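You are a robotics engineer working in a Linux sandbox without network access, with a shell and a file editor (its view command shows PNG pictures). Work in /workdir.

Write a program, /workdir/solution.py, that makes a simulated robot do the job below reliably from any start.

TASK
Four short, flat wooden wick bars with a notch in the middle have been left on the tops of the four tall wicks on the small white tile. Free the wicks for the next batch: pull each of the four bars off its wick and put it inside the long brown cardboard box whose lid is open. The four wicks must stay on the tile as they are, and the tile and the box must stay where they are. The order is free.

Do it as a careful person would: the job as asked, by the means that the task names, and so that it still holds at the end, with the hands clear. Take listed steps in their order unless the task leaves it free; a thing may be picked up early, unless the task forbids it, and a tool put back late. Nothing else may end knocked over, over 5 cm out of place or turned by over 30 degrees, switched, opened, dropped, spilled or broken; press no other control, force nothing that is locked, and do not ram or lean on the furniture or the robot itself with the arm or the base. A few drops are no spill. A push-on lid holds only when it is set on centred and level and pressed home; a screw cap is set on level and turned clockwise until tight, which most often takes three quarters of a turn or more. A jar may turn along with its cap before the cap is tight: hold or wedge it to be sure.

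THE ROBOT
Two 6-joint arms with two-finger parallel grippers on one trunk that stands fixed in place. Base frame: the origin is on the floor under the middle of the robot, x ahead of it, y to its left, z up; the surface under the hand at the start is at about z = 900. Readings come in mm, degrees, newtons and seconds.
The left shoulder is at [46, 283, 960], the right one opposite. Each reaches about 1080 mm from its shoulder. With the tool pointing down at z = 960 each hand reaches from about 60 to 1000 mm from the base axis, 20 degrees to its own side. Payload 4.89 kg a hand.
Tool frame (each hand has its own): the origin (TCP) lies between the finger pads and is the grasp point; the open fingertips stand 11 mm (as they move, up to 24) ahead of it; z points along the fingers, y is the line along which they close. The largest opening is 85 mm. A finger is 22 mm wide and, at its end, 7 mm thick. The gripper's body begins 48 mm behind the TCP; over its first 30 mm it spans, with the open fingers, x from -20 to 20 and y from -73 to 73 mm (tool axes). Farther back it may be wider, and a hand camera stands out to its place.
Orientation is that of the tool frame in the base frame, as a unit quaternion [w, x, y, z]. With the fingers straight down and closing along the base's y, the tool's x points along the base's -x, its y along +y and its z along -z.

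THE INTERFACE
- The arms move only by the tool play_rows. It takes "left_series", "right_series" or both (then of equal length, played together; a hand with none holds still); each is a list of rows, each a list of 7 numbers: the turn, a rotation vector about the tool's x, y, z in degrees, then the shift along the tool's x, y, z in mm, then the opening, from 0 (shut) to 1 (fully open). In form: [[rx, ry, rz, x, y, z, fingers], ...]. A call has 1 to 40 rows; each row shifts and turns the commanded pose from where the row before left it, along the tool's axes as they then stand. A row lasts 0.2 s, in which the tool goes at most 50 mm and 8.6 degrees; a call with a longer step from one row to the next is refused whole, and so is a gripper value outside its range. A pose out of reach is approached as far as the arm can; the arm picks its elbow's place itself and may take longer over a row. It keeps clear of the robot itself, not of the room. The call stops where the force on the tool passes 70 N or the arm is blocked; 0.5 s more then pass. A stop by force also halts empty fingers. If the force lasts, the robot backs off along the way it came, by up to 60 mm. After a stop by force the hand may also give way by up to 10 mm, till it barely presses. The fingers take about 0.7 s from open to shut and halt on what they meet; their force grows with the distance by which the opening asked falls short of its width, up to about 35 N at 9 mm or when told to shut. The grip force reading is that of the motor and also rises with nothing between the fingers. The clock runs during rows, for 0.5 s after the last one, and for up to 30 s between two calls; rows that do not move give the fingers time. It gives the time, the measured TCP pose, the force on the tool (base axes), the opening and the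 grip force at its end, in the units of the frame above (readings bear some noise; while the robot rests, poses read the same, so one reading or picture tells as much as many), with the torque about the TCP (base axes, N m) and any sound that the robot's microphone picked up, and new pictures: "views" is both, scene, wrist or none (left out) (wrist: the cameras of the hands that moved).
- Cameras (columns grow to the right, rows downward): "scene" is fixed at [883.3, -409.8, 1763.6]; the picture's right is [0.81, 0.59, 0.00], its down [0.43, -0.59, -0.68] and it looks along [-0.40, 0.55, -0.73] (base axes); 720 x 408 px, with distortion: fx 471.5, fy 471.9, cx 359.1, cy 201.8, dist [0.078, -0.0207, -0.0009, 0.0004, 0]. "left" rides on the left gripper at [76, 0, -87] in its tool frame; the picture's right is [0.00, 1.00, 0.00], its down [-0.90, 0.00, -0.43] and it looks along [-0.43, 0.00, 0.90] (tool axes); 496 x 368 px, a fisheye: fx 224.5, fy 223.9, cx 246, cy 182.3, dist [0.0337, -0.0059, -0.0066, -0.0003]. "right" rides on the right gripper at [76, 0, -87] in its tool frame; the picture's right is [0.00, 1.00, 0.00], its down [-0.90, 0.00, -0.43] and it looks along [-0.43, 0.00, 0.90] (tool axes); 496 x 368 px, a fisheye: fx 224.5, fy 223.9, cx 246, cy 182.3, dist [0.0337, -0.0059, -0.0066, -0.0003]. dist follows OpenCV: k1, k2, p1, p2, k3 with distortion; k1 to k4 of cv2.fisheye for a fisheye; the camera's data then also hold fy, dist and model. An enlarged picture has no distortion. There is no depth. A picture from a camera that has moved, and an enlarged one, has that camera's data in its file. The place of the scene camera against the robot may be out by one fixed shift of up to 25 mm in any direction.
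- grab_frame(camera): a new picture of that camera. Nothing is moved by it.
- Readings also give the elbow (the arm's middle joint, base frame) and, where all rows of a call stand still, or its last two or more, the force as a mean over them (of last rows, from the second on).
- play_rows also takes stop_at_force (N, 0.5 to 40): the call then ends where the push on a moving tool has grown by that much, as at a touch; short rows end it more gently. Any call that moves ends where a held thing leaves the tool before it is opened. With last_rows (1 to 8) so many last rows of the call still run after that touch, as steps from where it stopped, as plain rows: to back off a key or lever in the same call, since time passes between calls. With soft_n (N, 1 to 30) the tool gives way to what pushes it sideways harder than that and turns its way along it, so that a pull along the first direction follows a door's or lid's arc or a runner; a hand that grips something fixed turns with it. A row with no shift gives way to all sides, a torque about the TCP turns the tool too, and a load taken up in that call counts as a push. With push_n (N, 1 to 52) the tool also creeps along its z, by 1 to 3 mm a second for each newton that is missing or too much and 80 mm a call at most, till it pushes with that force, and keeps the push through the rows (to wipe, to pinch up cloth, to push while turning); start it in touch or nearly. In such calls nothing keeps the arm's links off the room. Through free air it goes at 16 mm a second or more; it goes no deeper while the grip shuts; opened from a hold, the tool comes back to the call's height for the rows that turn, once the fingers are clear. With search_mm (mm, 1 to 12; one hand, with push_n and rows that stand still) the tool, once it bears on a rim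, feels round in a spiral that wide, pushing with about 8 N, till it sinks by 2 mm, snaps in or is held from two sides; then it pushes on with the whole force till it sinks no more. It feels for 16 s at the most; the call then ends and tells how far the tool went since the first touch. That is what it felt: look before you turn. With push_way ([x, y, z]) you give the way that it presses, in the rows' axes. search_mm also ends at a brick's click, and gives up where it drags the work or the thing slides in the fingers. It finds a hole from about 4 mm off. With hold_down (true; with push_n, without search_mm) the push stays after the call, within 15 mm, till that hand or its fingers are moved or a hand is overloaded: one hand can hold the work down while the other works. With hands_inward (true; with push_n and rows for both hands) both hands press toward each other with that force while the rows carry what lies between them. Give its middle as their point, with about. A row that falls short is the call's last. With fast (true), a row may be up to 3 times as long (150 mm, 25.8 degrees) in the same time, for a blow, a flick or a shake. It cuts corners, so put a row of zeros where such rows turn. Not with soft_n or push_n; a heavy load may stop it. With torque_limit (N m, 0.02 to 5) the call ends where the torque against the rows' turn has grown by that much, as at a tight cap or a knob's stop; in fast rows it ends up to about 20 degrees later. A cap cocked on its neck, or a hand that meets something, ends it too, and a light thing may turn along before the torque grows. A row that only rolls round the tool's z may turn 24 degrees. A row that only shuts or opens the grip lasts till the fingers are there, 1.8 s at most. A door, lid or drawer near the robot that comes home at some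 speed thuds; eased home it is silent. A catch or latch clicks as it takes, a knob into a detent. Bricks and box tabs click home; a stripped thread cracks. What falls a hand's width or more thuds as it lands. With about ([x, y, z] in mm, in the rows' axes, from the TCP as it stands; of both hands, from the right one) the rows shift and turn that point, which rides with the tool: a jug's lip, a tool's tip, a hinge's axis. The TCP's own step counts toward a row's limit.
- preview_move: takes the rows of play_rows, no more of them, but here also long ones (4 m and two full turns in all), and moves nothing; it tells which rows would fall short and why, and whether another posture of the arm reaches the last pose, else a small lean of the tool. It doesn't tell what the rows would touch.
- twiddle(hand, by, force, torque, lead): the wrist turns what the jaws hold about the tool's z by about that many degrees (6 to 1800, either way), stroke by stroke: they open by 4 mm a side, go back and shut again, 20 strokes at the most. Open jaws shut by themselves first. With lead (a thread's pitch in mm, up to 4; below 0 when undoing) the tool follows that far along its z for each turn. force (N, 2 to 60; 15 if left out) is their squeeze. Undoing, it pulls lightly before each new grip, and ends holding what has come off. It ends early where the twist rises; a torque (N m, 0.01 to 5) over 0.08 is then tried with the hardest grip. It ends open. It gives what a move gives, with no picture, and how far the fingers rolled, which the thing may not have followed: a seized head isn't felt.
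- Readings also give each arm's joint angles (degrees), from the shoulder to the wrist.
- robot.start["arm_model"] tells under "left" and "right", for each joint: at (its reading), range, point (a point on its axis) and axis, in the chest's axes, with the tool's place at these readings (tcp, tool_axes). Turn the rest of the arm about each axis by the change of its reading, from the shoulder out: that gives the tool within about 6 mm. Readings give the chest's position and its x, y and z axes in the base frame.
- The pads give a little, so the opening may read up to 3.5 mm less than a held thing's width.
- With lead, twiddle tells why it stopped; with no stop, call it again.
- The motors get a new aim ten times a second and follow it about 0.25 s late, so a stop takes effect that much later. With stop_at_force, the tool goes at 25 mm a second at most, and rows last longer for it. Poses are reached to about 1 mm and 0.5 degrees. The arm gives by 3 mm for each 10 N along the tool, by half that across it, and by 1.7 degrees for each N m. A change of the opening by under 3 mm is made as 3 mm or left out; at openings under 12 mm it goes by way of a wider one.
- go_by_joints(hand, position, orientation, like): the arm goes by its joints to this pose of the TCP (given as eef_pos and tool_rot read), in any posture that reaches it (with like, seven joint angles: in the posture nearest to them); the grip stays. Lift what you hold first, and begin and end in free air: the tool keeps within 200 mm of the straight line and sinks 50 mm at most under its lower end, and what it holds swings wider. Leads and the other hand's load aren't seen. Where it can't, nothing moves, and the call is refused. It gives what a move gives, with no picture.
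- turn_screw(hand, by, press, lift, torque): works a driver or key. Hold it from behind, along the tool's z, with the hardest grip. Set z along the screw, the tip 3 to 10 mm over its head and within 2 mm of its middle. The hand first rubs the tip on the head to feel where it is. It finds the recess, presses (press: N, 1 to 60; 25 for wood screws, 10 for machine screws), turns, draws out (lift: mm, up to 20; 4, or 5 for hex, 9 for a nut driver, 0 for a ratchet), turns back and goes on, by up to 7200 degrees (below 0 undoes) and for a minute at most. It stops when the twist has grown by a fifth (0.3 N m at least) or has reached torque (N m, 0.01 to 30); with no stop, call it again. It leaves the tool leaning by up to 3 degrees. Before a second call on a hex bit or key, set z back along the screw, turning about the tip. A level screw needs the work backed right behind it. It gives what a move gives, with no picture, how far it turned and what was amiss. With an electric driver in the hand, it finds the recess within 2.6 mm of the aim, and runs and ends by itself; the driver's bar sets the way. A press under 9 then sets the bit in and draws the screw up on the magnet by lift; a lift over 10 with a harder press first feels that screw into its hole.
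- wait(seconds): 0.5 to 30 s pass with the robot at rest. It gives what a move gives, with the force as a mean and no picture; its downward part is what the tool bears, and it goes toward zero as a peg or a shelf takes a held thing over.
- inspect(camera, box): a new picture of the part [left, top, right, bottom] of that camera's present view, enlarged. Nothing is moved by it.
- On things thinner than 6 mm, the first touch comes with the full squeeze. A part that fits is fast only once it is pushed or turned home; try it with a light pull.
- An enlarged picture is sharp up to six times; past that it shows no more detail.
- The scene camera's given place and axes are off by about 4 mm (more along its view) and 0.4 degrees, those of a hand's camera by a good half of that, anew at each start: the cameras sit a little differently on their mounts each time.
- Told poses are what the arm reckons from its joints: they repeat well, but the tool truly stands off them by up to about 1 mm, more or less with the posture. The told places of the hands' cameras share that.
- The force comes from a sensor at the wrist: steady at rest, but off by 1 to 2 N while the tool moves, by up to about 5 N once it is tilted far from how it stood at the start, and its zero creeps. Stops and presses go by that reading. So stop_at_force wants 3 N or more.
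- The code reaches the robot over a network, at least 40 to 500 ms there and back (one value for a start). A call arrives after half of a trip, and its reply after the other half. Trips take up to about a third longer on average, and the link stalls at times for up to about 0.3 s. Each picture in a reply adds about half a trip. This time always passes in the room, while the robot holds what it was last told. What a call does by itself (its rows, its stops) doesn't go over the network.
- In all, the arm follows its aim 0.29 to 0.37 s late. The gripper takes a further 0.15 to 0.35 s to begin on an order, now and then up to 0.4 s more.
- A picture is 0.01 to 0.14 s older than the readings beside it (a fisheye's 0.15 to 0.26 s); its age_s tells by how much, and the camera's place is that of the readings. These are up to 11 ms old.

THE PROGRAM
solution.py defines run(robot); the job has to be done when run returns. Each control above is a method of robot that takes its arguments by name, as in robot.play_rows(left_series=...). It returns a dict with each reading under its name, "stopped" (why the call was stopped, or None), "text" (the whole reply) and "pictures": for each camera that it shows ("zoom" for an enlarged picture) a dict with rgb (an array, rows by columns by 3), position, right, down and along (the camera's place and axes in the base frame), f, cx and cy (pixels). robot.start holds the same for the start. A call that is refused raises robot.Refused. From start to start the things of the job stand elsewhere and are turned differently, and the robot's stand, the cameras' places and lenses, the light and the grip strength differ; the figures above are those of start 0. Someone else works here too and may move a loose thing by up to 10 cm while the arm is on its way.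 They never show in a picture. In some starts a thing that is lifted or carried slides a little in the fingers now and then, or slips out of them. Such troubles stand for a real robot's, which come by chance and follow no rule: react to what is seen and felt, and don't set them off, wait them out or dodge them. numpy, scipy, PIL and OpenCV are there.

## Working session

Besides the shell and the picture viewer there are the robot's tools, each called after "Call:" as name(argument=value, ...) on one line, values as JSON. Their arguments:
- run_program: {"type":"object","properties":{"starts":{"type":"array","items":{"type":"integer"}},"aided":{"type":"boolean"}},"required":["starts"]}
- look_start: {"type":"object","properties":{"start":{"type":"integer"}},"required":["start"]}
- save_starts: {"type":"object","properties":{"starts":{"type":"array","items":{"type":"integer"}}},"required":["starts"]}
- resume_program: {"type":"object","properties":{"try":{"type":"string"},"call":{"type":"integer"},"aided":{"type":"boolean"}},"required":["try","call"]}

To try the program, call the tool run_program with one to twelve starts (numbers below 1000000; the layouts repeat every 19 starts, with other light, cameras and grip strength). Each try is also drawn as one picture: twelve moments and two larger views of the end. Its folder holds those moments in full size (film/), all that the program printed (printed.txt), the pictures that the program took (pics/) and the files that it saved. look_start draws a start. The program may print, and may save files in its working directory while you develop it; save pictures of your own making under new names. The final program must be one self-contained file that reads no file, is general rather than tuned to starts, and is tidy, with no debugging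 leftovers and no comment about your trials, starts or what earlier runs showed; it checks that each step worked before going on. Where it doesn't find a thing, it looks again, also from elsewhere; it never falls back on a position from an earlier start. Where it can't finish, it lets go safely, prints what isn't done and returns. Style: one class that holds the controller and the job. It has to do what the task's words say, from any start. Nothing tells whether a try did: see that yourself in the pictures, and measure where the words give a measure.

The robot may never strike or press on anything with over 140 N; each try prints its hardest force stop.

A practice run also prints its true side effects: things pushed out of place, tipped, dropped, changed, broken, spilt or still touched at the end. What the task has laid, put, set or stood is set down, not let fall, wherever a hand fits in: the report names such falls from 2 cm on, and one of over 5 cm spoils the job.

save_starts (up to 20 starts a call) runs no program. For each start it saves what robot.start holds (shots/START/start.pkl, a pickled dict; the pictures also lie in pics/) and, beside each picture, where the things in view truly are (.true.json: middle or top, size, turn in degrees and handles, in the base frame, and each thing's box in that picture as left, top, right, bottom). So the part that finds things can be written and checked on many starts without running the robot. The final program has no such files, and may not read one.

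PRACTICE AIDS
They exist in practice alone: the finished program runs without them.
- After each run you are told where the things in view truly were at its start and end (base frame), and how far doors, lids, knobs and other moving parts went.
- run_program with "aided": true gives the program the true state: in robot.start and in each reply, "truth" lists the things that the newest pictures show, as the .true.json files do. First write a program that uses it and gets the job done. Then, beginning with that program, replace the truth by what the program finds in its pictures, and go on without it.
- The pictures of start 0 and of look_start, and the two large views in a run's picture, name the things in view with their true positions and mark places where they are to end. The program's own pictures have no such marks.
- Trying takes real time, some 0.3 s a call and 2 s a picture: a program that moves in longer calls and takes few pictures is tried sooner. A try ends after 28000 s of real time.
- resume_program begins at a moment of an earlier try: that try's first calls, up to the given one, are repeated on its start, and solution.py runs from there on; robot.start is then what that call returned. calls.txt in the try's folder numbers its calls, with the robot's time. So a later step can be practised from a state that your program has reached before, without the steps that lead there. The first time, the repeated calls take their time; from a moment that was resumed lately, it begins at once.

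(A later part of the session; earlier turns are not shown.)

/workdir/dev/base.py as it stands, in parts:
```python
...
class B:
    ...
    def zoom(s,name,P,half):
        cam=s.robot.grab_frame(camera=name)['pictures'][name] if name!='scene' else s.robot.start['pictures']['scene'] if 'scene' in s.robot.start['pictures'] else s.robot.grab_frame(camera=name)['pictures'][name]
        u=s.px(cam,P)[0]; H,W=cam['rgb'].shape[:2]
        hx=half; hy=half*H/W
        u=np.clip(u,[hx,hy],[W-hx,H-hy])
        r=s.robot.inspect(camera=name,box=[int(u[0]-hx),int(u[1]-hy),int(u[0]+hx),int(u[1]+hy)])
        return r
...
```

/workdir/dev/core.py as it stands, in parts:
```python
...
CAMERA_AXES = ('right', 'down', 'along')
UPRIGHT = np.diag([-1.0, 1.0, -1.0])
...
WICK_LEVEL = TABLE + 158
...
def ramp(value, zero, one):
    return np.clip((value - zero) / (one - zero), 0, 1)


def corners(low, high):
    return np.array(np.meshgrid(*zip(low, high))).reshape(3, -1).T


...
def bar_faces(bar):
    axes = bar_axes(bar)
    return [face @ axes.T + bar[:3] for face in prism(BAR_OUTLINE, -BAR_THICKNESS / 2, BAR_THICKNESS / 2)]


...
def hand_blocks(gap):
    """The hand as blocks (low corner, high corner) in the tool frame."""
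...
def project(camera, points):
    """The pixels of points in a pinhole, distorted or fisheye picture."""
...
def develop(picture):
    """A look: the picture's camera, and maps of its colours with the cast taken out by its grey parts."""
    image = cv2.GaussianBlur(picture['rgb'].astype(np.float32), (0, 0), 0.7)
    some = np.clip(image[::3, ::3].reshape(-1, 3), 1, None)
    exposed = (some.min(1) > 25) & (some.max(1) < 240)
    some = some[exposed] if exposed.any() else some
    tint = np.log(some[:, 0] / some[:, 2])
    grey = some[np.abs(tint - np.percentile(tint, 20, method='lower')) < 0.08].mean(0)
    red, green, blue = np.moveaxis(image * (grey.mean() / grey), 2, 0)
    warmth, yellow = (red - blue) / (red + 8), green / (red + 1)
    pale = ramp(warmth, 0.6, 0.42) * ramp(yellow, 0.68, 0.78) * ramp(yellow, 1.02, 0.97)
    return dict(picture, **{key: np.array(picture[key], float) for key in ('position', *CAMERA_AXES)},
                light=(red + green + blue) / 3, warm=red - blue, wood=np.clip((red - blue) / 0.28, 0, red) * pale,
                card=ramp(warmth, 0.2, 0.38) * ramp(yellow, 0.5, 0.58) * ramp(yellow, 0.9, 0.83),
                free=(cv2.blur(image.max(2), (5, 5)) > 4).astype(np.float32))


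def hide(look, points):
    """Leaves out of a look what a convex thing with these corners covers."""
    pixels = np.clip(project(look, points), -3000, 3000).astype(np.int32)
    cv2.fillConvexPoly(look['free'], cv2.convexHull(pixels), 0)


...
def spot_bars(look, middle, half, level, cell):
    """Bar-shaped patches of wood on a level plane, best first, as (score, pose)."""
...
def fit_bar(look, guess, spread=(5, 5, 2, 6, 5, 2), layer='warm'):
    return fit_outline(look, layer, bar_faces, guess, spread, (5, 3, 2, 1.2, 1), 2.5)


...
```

View /workdir/runs/014_start34/film.png

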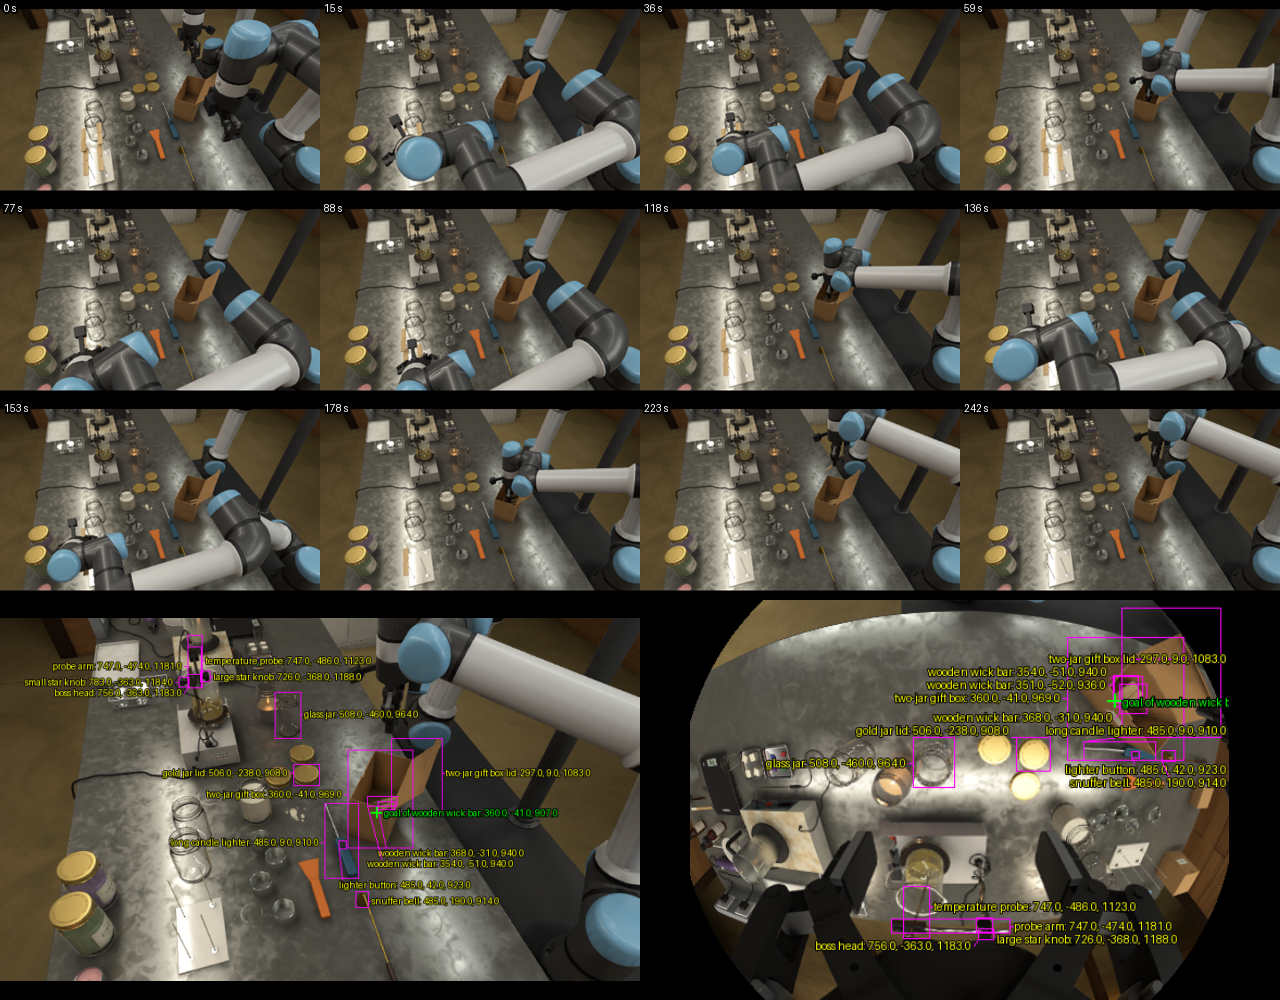

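```bash
cd /workdir && cat runs/014_start23/verbose.txt; ls runs/014_start23/pics | grep png | tr '\n' ' '; grep -n -A1 -B1 inspect runs/014_start23/calls.txt | grep inspect | tr '\n' ';'; cat dev/mont.py
```

```text
  seebox True [367.3 -97.2 899.3  79.8 122.2]
box [367.3 -97.2 899.3  79.8 122.2] 11.2
bars 4 left [-0.8  0.  -3.2] 25.2 [[816, 167, 1058, 3], [872, 57, 1057, -1], [867, 170, 1058, 3], [812, 62, 1059, 4]]
 grasp left [812.  62.] cost 0.0 True [-0.2  0.  13.6] q4 60.3 t 36.6
pick [812.  62.] 0.0 True 18.2
  held True [ -0.5  -0.1  13.8  89.6 -52.3 179.6]
  seebox True [ 371.5 -100.   899.6   79.2  124.9]
  release at [375.2 -89.  964.7] 70.2
 grasp left [816. 167.] cost 0.0 True [ 0.3  0.  13.8] q4 61.7 t 103.3
pick [816. 167.] 0.0 True 18.2
  held True [  0.2  -0.1  14.   89.6 -51.9 179.6]
  seebox True [ 371.2 -100.1  899.4   79.4  123.7]
  release at [ 370.2 -111.7  964.2] 137.0
 grasp left [872.  57.] cost 0.0 True [-1.3  0.  14.1] q4 40.7 t 160.7
pick [872.  57.] 0.0 True 18.2
  held True [ -5.8  -0.9  14.  -92.7  72.  179.3]
  seebox True [371.3 -99.2 899.3  79.2 124.4]
  release at [379.4 -89.4 966.8] 194.8
 grasp left [867. 170.] cost 0.0 True [ 0.2  0.  13.8] q4 47.0 t 217.8
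pick [867. 170.] 0.0 True 18.2
  held True [   2.9   -0.1   12.9   89.3  -56.5 -179.5]
  seebox True [371.6 -99.5 899.4  79.4 123.7]
  release at [ 370.8 -112.   976.2] 251.2
000_left.png 000_right.png 000_scene.png 004_zoom.png 009_zoom.png 010_zoom.png 013_zoom.png 015_zoom.png 018_zoom.png 021_zoom.png 030_zoom.png 042_zoom.png 045_zoom.png 047_zoom.png 050_zoom.png 052_zoom.png 054_zoom.png 057_zoom.png 067_zoom.png 079_zoom.png 081_zoom.png 084_zoom.png 093_zoom.png 104_zoom.png 106_zoom.png 108_zoom.png 117_zoom.png 3:3 11.7 s inspect;7:7 20.9 s inspect;8:8 21.6 s inspect;10:10 25.5 s inspect;12:12 30.3 s inspect;14:14 33.7 s inspect;16:16 37.0 s inspect;23:23 56.5 s inspect;32:32 87.4 s inspect;34:34 90.8 s inspect;36:36 93.8 s inspect;38:38 96.3 s inspect;40:40 98.7 s inspect;42:42 101.2 s inspect;44:44 103.7 s inspect;51:51 123.2 s inspect;60:60 154.4 s inspect;62:62 157.8 s inspect;64:64 161.0 s inspect;71:71 180.8 s inspect;80:80 211.8 s inspect;82:82 215.2 s inspect;84:84 218.3 s inspect;91:91 237.8 s inspect;import sys
from PIL import Image, ImageDraw
out=sys.argv[1]; cols=int(sys.argv[2]); fs=sys.argv[3:]
ims=[Image.open(f).convert('RGB') for f in fs]
w=max(i.width for i in ims); h=max(i.height for i in ims)
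im=Image.new('RGB',(w*cols,h*((len(ims)+cols-1)//cols)))
for k,(i,f) in enumerate(zip(ims,fs)):
    ImageDraw.Draw(i).text((3,3),'/'.join(f.split('/')[-3:]),fill=(0,255,255))
    im.paste(i,(w*(k%cols),h*(k//cols)))
if im.width>1600: im=im.resize((1600,im.height*1600//im.width),Image.LANCZOS)
im.save(out)
```

```bash
cd /workdir && P=runs/014_start23/pics; python3 dev/mont.py /tmp/m.png 3 $P/013_zoom.png $P/042_zoom.png $P/057_zoom.png $P/079_zoom.png $P/084_zoom.png $P/093_zoom.png
```

```text
(no output)
```

View /tmp/m.png

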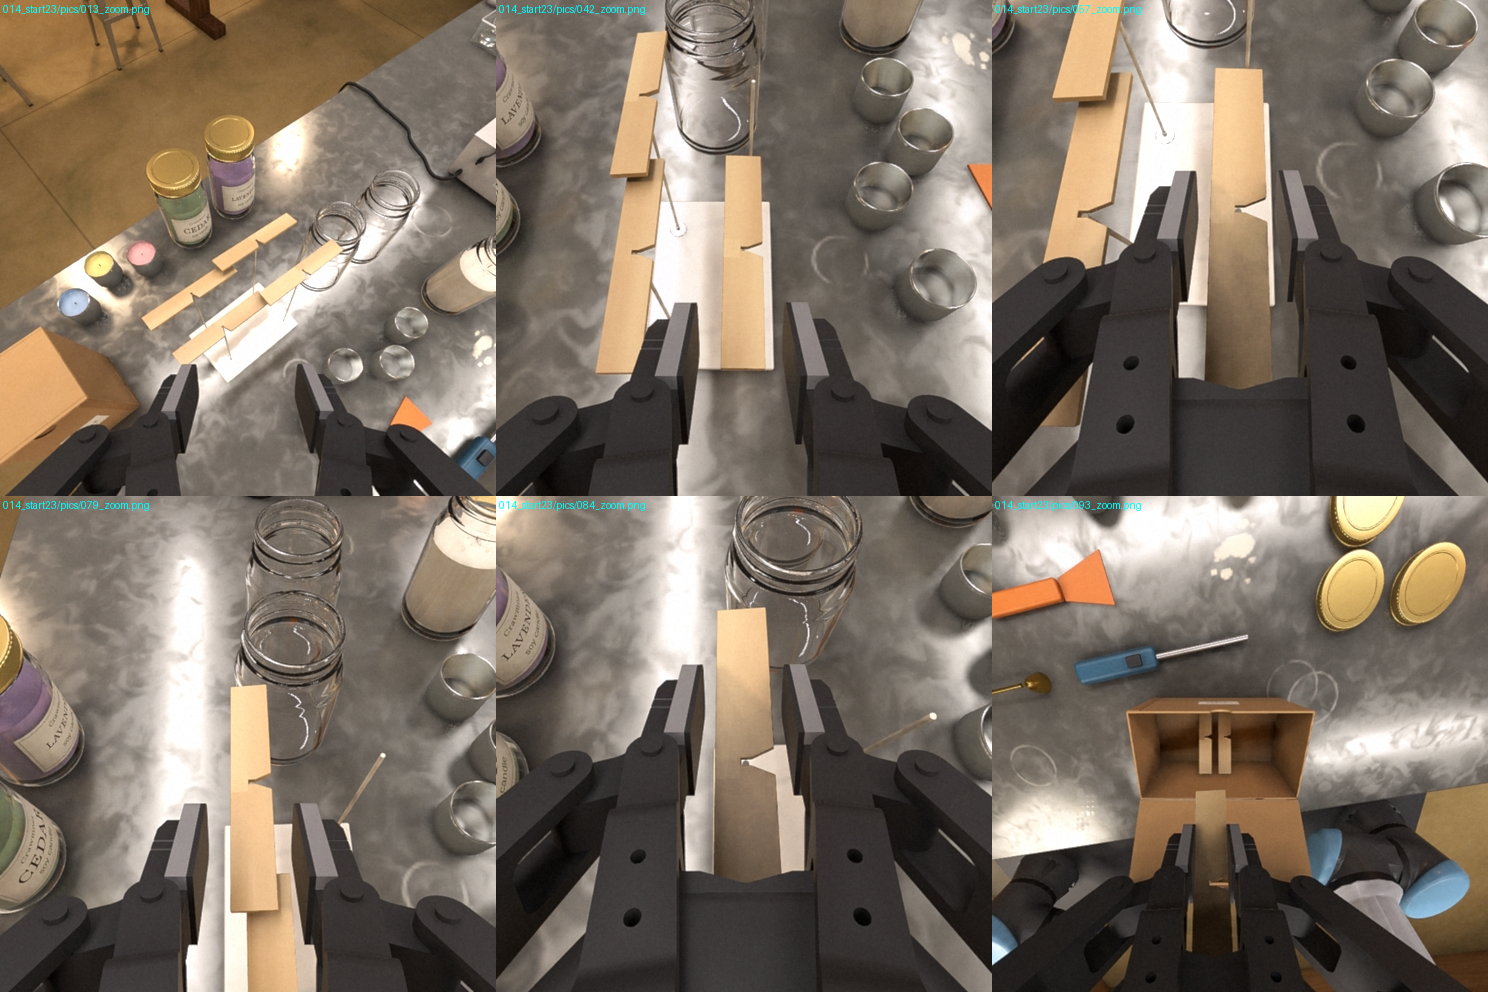

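```bash
cd /workdir && cat runs/014_start23/pics/013_zoom.json; echo; cat dev/t4.py | head -20; cat > dev/rl.py <<'EOF'
"""loader of recorded looks"""
import sys,json,glob,re,os; sys.path.insert(0,'dev')
import numpy as np
from PIL import Image
import core
from core import *
from t4 import truth,tbox
np.set_printoptions(precision=1,suppress=True,linewidth=200)
def pic(f):
    j=json.load(open(f[:-4]+'.json')); j['rgb']=np.array(Image.open(f).convert('RGB')); return j
def looks(d):
    v=open(d+'/verbose.txt').read()
    err=np.array(re.search(r'bars \d \w+ \[([^\]]*)\]',v).group(1).split(),float)
    p0=pic(d+'/pics/000_left.png'); T=UPRIGHT
    fs=sorted(glob.glob(d+'/pics/*zoom.png'))
    return err,p0,fs
EOF
python3 - <<'EOF'
import json
print(json.load(open('/workdir/runs/014_start23/pics/000_left.json')))
EOF
head -12 runs/014_start23/calls.txt
```

```text
{"position": [736.1, 202.7, 1303.2], "right": [-0.6414, -0.7672, -0.0063], "down": [-0.7348, 0.6167, -0.2823], "along": [0.2205, -0.1766, -0.9592], "f": 259.3, "cx": 245.3, "cy": 341.0, "age_s": 0.168}
import sys; sys.path.insert(0,'dev')
from t3 import *
def tbox(k):
    T=truth(k); b=[t for t in T if t['name']=='two-jar gift box'][0]; piv=np.array([t for t in T if t['name']=='two-jar gift box lid'][0]['pivot'])
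    yaw=b['yaw']
    if (turn(Z,yaw)@Y)@(piv-b['centre'])<0: yaw+=180
    return np.array([*b['centre'][:2],900,yaw,125])
def err(p,t):
    e=p-t; e[3]=(e[3]+180)%360-180; return e
if __name__=='__main__':
  for k in range(19):
    s=pickle.load(open(f'shots/{k}/start.pkl','rb')); t=tbox(k)
    look=develop(s['pictures']['scene']); t0=time.time()
    f=spot_box(look,(600,0),(450,550))
    print(k,t[[0,1,3]],round(time.time()-t0,1),' '.join(f"{sc:.2f}{err(p,t)[[0,1,3]].round().astype(int)}" for sc,p in f))
  ims=[]
  for k in (1,6,11,13,16,17):
    d=pickle.load(open(f'runs/010_start{k}/data.pkl','rb')); L,off,q=prep(d); t=tbox(k)
    for tag in ('survey','box'):
        t0=time.time(); f=spot_box(L[tag],t[:2]+[20,-30],(120,120) if tag=='box' else (300,400))
{'position': [346.4, 219.2, 1352.0], 'right': [-0.0011, 1.0, 0.0003], 'down': [0.9022, 0.0008, 0.4314], 'along': [0.4314, 0.0008, -0.9022], 'f': 224.5, 'cx': 246.0, 'cy': 182.3, 'fy': 223.9, 'dist': [0.0337, -0.0059, -0.0066, -0.0003], 'model': 'fisheye', 'age_s': 0.187}
1 4.7 s play_rows
2 11.2 s play_rows
3 11.7 s inspect
4 17.0 s play_rows
5 18.9 s play_rows
6 20.6 s play_rows
7 20.9 s inspect
8 21.6 s inspect
9 25.2 s play_rows
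10 25.5 s inspect
11 29.9 s play_rows
12 30.3 s inspect
```

```bash
cd /workdir && cat > dev/rl.py <<'EOF'
"""loader of recorded looks"""
import sys,json,glob,re,os,time; sys.path.insert(0,'dev')
import numpy as np
from PIL import Image
import core
from core import *
np.set_printoptions(precision=1,suppress=True,linewidth=200)
def truth(k): 
    T={}
    for f in sorted(glob.glob(f'shots/{k}/pics/*.true.json')):
        for t in json.load(open(f))['things']: T[(t['name'],tuple(t['centre']))]=t
    return list(T.values())
def tbars(k): return [np.array(t['centre']) for t in truth(k%19) if t['name']=='wooden wick bar']
def pic(f):
    j=json.load(open(f[:-4]+'.json')); j['rgb']=np.array(Image.open(f).convert('RGB')); return j
def looks(d):
    v=open(d+'/verbose.txt').read()
    err=np.array(re.search(r'bars \d \w+ \[([^\]]*)\]',v).group(1).split(),float)
    p0=pic(d+'/pics/000_left.png'); M={k:UPRIGHT.T@p0[k] for k in CAMERA_AXES}
    out=[]
    for f in sorted(glob.glob(d+'/pics/*zoom.png')):
        p=pic(f); A=Rotation.from_matrix(sum(np.outer(p[k],M[k]) for k in CAMERA_AXES)).as_matrix()
        tcp=p['position']-A@[76,0,-87]
        kind='held' if tcp[2]>1190 and tcp[0]<650 else 'view' if tcp[2]>1140 else 'line'
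        out.append(dict(f=f,p=p,axes=A,tcp=tcp,kind=kind,err=err))
    out[0]['kind']='box'
    return out
def dev(e,gap):
    look=develop(e['p']); look['axes']=A=e['axes']; look['tcp']=e['tcp']; look['position']=look['position']+A@e['err']
    for low,high in hand_blocks(gap):
        if high[2]>-60: hide(look,corners(low-1.5,high+1.5)@A.T+e['tcp'])
    return look
RUNS=sorted(glob.glob('runs/01[34]_start*'))
def draw(look,shapes,col=(0,255,0)):
    im=look['rgb'].copy()
    for faces in shapes:
        for f in faces[:2]: cv2.polylines(im,[np.round(project(look,f)*8).astype(np.int32)],True,col,1,cv2.LINE_AA,3)
    return im
EOF
cat > dev/t7.py <<'EOF'
from rl import *
for d in RUNS:
    k=int(d.split('start')[1]); L=looks(d); e=[e for e in L if e['kind']=='view'][-1]; look=dev(e,50); T=tbars(k); site=np.mean(T,0)
    out=[]
    for score,g in spot_bars(look,site[:2],(190,220),WICK_LEVEL+1,1.0):
        bar,share=fit_bar(look,g-[0,0,1,0,0,0],(8,8,1,8,6,2))
        t=min(T,key=lambda t:np.linalg.norm(t-bar[:3]))
        if score>0.45: out.append(f"{score:.2f}/{share:.2f} {(g[:2]-t[:2]).round().astype(int)}{(bar[:3]-t).round().astype(int)}h{(bar[3]+90)%360-90:.0f}")
    print(d[5:],' | '.join(out))
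EOF
python3 dev/t7.py
```

```text
013_start21 0.85/0.89 [ 0 -2][ 2 -1  0]h1 | 0.81/0.94 [-1 -2][ 1 -2  1]h0 | 0.72/0.94 [ 1 -2][ 2 -2  0]h-1 | 0.69/0.87 [ 0 -2][ 1 -1  0]h-1Traceback (most recent call last):
  File "/workdir/dev/t7.py", line 3, in <module>
    k=int(d.split('start')[1]); L=looks(d); e=[e for e in L if e['kind']=='view'][-1]; look=dev(e,50); T=tbars(k); site=np.mean(T,0)
                                              ~~~~~~~~~~~~~~~~~~~~~~~~~~~~~~~~~~~^^^^
IndexError: list index out of range
```

```bash
cd /workdir && python3 - <<'EOF'
s=open('dev/rl.py').read()
s=s.replace("kind='held' if tcp[2]>1190 and tcp[0]<650 else 'view' if tcp[2]>1140 else 'line'","kind='held' if tcp[2]>1190 and tcp[0]<650 else 'view' if abs(A[0,2])>0.1 and not any(o['kind']=='line' for o in out) else 'line'")
open('dev/rl.py','w').write(s)
EOF
python3 dev/t7.py
```

```text
013_start21 0.85/0.89 [ 0 -2][ 2 -1  0]h1 | 0.81/0.94 [-1 -2][ 1 -2  1]h0 | 0.72/0.94 [ 1 -2][ 2 -2  0]h-1 | 0.69/0.87 [ 0 -2][ 1 -1  0]h-1
013_start22 0.88/0.87 [-2  1][ 0  0 -1]h-0 | 0.87/0.96 [-2  1][ 0 -1 -1]h-0 | 0.74/0.77 [-2  1][0 1 2]h0 | 0.64/0.94 [1 3][0 1 1]h0
013_start25 0.86/0.89 [ 1 -1][3 0 0]h3 | 0.80/0.81 [ 1 -1][ 2 -1  1]h-0 | 0.67/0.97 [ 2 -2][ 3 -2  0]h-1 | 0.53/0.85 [ 1 -1][3 0 0]h-1
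013_start30 0.86/0.95 [-1 -1][ 0 -1  0]h0 | 0.86/0.95 [-3  0][-1  0  1]h-0 | 0.78/0.96 [-1 -1][ 0 -1 -1]h-0 | 0.59/0.86 [-1 -2][ 0 -2  0]h0
013_start33 0.88/0.94 [-1  0][ 1  0 -1]h0 | 0.82/0.98 [-2  2][0 1 1]h0 | 0.80/0.99 [-1  1][ 1  0 -2]h0 | 0.53/0.87 [-1  0][ 0  0 -1]h1
013_start36 0.82/0.97 [-1  0][ 1 -1  0]h0 | 0.78/0.92 [-2  0][0 1 2]h0 | 0.75/0.98 [-1  0][ 1 -1 -1]h-0 | 0.74/0.90 [ 0 -1][ 1 -1 -1]h-0
014_start23 0.90/0.95 [2 1][ 2  0 -1]h1 | 0.69/0.97 [1 1][3 1 0]h-1 | 0.61/0.87 [0 0][2 1 0]h-0 | 0.60/0.74 [2 2][2 1 1]h0
014_start24 0.85/0.98 [-1  0][ 1 -1 -1]h-0 | 0.84/0.96 [0 0][1 0 1]h0 | 0.83/0.98 [-2  1][0 1 2]h0 | 0.57/0.86 [-1  0][1 0 0]h0
014_start26 0.73/0.94 [-2  0][0 0 0]h-1 | 0.67/0.86 [-1 -1][-1 -2  0]h2 | 0.59/0.69 [ 0 -1][ 0 -1 -1]h3 | 0.51/0.67 [-2  1][-1  0  1]h0
014_start27 0.83/0.98 [-2  1][ 0  0 -1]h-0 | 0.82/0.96 [-1  0][0 0 0]h0 | 0.81/0.95 [-2  1][0 1 1]h0 | 0.54/0.87 [-2  0][ 0 -1 -1]h0
014_start28 0.84/0.96 [-2  0][0 0 0]h-0 | 0.82/0.94 [-3  1][-1  0 -2]h-0 | 0.79/0.97 [-3  1][-1  1  2]h-0 | 0.62/0.86 [-2  0][ 0 -1 -1]h-0
014_start29 0.90/0.96 [-2  0][ 0  0 -1]h0 | 0.79/0.90 [-1  0][ 0 -1 -1]h0 | 0.77/0.92 [-3  1][-1  1  1]h0 | 0.75/0.95 [-2  0][ 0  0 -1]h-0
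014_start30 0.87/0.95 [-2 -1][ 0 -1  0]h0 | 0.85/0.98 [-3  0][-1  0  1]h-0 | 0.78/0.98 [-2 -1][ 0 -1 -1]h-0 | 0.57/0.85 [-1 -2][ 0 -2 -1]h1
014_start31 0.92/0.95 [0 1][1 0 0]h0 | 0.82/0.91 [0 0][ 1  0 -1]h0 | 0.78/0.99 [0 0][ 2  0 -1]h-0 | 0.73/0.94 [-1  1][1 1 2]h0
014_start32 0.88/0.96 [-1  0][ 0 -1  0]h0 | 0.85/0.96 [-2  0][ 0 -1 -1]h-0 | 0.81/0.87 [-2  1][-1  1  2]h0 | 0.62/0.82 [-2  0][ 0 -1 -1]h1
014_start34 0.90/0.87 [-2  0][ 0 -1 -1]h-1 | 0.88/0.96 [-1  0][ 0 -1  1]h-0 | 0.81/0.89 [-3  0][-1  0  2]h-0 | 0.81/0.87 [-1 -1][ 0 -1 -1]h-1
014_start35 0.84/0.95 [-1  0][ 1 -1 -1]h0 | 0.81/0.86 [-1  0][ 1 -1  0]h-0 | 0.77/0.93 [-2  0][0 0 1]h0 | 0.75/0.96 [-1 -1][ 1 -1  0]h-0
014_start37 0.86/0.90 [-2  0][1 0 0]h0 | 0.79/0.92 [-3  2][0 0 0]h0 | 0.75/0.91 [-1  0][1 0 0]h-1 | 0.71/0.98 [-1 -1][ 0  0 -1]h-0
```

```bash
cd /workdir && cat > dev/t8.py <<'EOF'
from rl import *
ims=[]
for d,i in (('runs/014_start23',1),('runs/014_start26',-1)):
    k=int(d.split('start')[1]); L=looks(d); e=[e for e in L if e['kind']=='view'][i]; look=dev(e,50); T=tbars(k); site=np.mean(T,0)
    out=[];S=[]
    for score,g in spot_bars(look,site[:2],(190,220),WICK_LEVEL+1,1.0):
        bar,share=fit_bar(look,g-[0,0,1,0,0,0],(8,8,1,8,6,2))
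        t=min(T,key=lambda t:np.linalg.norm(t-bar[:3]))
        if score>0.35: out.append(f"{score:.2f}/{share:.2f} {(g[:2]-t[:2]).round().astype(int)}{(bar[:3]-t).round().astype(int)}h{(bar[3]+90)%360-90:.0f}"); S.append(bar_faces(bar))
    print(e['f'],' | '.join(out))
    g=lambda a:np.dstack([np.clip(a,0,255).astype(np.uint8)]*3)
    ims.append(np.hstack([draw(look,S),g(look['wood']),g(look['warm']*2.5)]))
Image.fromarray(np.vstack(ims)).save('/tmp/m.png')
EOF
python3 dev/t8.py
```

```text
runs/014_start23/pics/010_zoom.png 0.97/0.94 [2 1][1 0 0]h0 | 0.82/0.22 [  6 -36][  5 -38   0]h185 | 0.53/0.61 [  0 -17][  1 -17  -1]h179 | 0.47/0.43 [  2 -22][  2 -30   0]h1
runs/014_start26/pics/017_zoom.png 0.73/0.94 [-2  0][0 0 0]h-1 | 0.67/0.86 [-1 -1][-1 -2  0]h2 | 0.59/0.69 [ 0 -1][ 0 -1 -1]h3 | 0.51/0.67 [-2  1][-1  0  1]h0 | 0.40/0.71 [-83 156][-83 157   0]h-89
```

View /tmp/m.png

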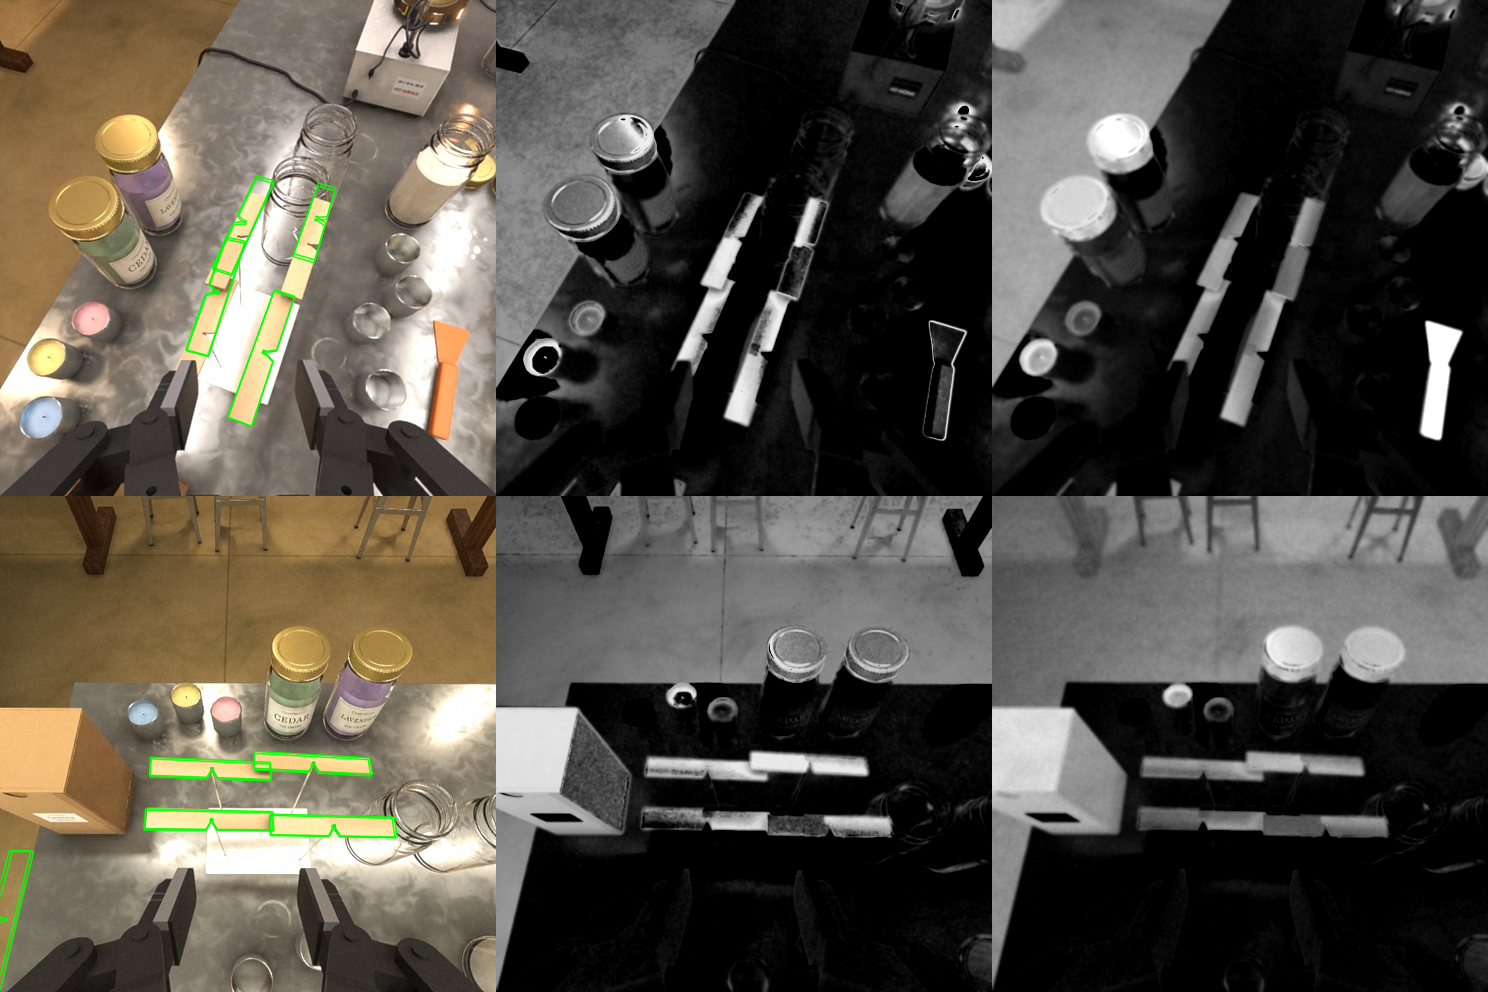

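```bash
cd /workdir && python3 - <<'EOF'
s=open('dev/core.py').read()
def rep(a,b):
    global s
    assert s.count(a)==1,(s.count(a),a)
    s=s.replace(a,b)
rep('''    warmth, yellow = (red - blue)''','''    red = red + ramp(image[..., 0], 235, 248) * np.maximum(green + 0.75 * (green - blue) - red, 0)
    warmth, yellow = (red - blue)''')
open('dev/core.py','w').write(s)
EOF
python3 dev/t8.py; python3 dev/t7.py
```

```text
runs/014_start23/pics/010_zoom.png 0.88/0.57 [0 0][ 1  0 -1]h-0 | 0.87/0.96 [2 0][1 0 0]h0 | 0.81/0.67 [-1  1][ 1  0 -1]h1 | 0.61/0.72 [0 0][ 1  0 -1]h1
runs/014_start26/pics/017_zoom.png 0.91/0.80 [-3  0][-1 -1 -1]h-0 | 0.90/0.91 [0 0][ 0 -1 -1]h-1 | 0.76/0.84 [-2 -1][ 0 -1  0]h-1 | 0.75/0.90 [-2  0][-1 -1 -1]h-0 | 0.37/0.71 [-83 156][-83 157   0]h-89
013_start21 0.85/0.89 [ 0 -2][ 2 -1  0]h1 | 0.81/0.94 [-1 -2][ 1 -2  1]h0 | 0.72/0.94 [ 1 -2][ 2 -2  0]h-1 | 0.69/0.87 [ 0 -2][ 1 -1  0]h-1
013_start22 0.88/0.88 [-2  1][ 0  0 -1]h-0 | 0.87/0.96 [-2  1][ 0 -1 -1]h-0 | 0.74/0.77 [-2  1][0 1 2]h0 | 0.66/0.94 [1 3][0 1 1]h0
013_start25 0.85/0.90 [ 0 -1][ 2 -2 -1]h-0 | 0.84/0.89 [ 1 -1][ 3  0 -1]h2 | 0.68/0.95 [ 2 -2][ 3 -2  0]h-1 | 0.53/0.87 [ 1 -1][3 0 0]h-1
013_start30 0.86/0.95 [-1 -1][ 0 -1  0]h0 | 0.86/0.95 [-3  0][-1  0  1]h-0 | 0.78/0.96 [-1 -1][ 0 -1 -1]h-0 | 0.59/0.86 [-1 -2][ 0 -2  0]h0
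013_start33 0.87/0.94 [-1  0][ 1  0 -1]h0 | 0.82/0.97 [-2  2][0 1 0]h0 | 0.80/0.99 [-1  1][ 1  0 -2]h0 | 0.52/0.87 [-1  0][ 0  0 -1]h1
013_start36 0.82/0.97 [-1  0][ 1 -1  0]h0 | 0.78/0.92 [-2  0][0 1 2]h0 | 0.75/0.98 [-1  0][ 1 -1 -1]h-0 | 0.74/0.90 [ 0 -1][ 1 -1 -1]h-0
014_start23 0.87/0.90 [0 1][ 3 -1 -1]h0 | 0.85/0.89 [2 0][ 3  0 -1]h1 | 0.71/0.95 [1 1][ 3  0 -1]h-0 | 0.63/0.91 [0 0][ 3  0 -1]h-0
014_start24 0.85/0.98 [-1  0][ 1 -1 -1]h-0 | 0.84/0.96 [0 0][1 0 1]h0 | 0.83/0.98 [-2  1][0 1 2]h0 | 0.57/0.86 [-1  0][1 0 0]h0
014_start26 0.91/0.80 [-3  0][-1 -1 -1]h-0 | 0.90/0.91 [0 0][ 0 -1 -1]h-1 | 0.76/0.84 [-2 -1][ 0 -1  0]h-1 | 0.75/0.90 [-2  0][-1 -1 -1]h-0
014_start27 0.83/0.98 [-2  1][ 0  0 -1]h-0 | 0.82/0.96 [-1  0][0 0 0]h0 | 0.81/0.95 [-2  1][0 1 1]h0 | 0.54/0.87 [-2  0][ 0 -1 -1]h0
014_start28 0.84/0.96 [-2  0][0 0 0]h-0 | 0.82/0.94 [-3  1][-1 -1 -2]h-0 | 0.79/0.97 [-3  1][-1  1  2]h-0 | 0.67/0.86 [-2  0][ 0 -1 -1]h-0
014_start29 0.90/0.96 [-2  0][ 0  0 -1]h0 | 0.79/0.90 [-1  0][ 0 -1 -1]h0 | 0.77/0.92 [-3  1][-1  1  1]h0 | 0.75/0.95 [-2  0][ 0  0 -1]h-0
014_start30 0.86/0.94 [-2 -1][ 0 -1  0]h0 | 0.85/0.98 [-3  0][-1  0  1]h-0 | 0.78/0.98 [-2 -1][ 0 -1 -1]h-0 | 0.57/0.85 [-1 -2][ 0 -2 -1]h1
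014_start31 0.91/0.95 [0 1][1 0 0]h0 | 0.82/0.91 [1 0][ 2  0 -1]h-0 | 0.79/0.99 [0 0][ 2  0 -1]h-0 | 0.76/0.94 [-1  1][ 1 -1 -1]h0
014_start32 0.86/0.95 [-1  0][ 0 -1  0]h0 | 0.85/0.95 [-2  0][ 0 -1 -1]h-0 | 0.81/0.92 [-2  1][-1  1  1]h0 | 0.60/0.82 [-2  0][ 0 -1 -1]h1
014_start34 0.90/0.85 [-2  0][ 0 -1 -1]h-1 | 0.88/0.96 [-1  0][ 0 -1  1]h-0 | 0.81/0.93 [-3  0][-1  0  2]h-0 | 0.79/0.88 [-1 -1][ 0 -1 -1]h-1
014_start35 0.84/0.95 [-1  0][ 1 -1 -1]h0 | 0.81/0.86 [-1  0][ 1 -1  0]h-0 | 0.77/0.93 [-2  0][0 0 1]h0 | 0.75/0.96 [-1 -1][ 1 -1  0]h-0
014_start37 0.86/0.90 [-2  0][1 0 0]h0 | 0.79/0.92 [-3  2][0 0 0]h0 | 0.75/0.91 [-1  0][1 0 0]h-1 | 0.71/0.98 [-1 -1][ 0  0 -1]h-0
```

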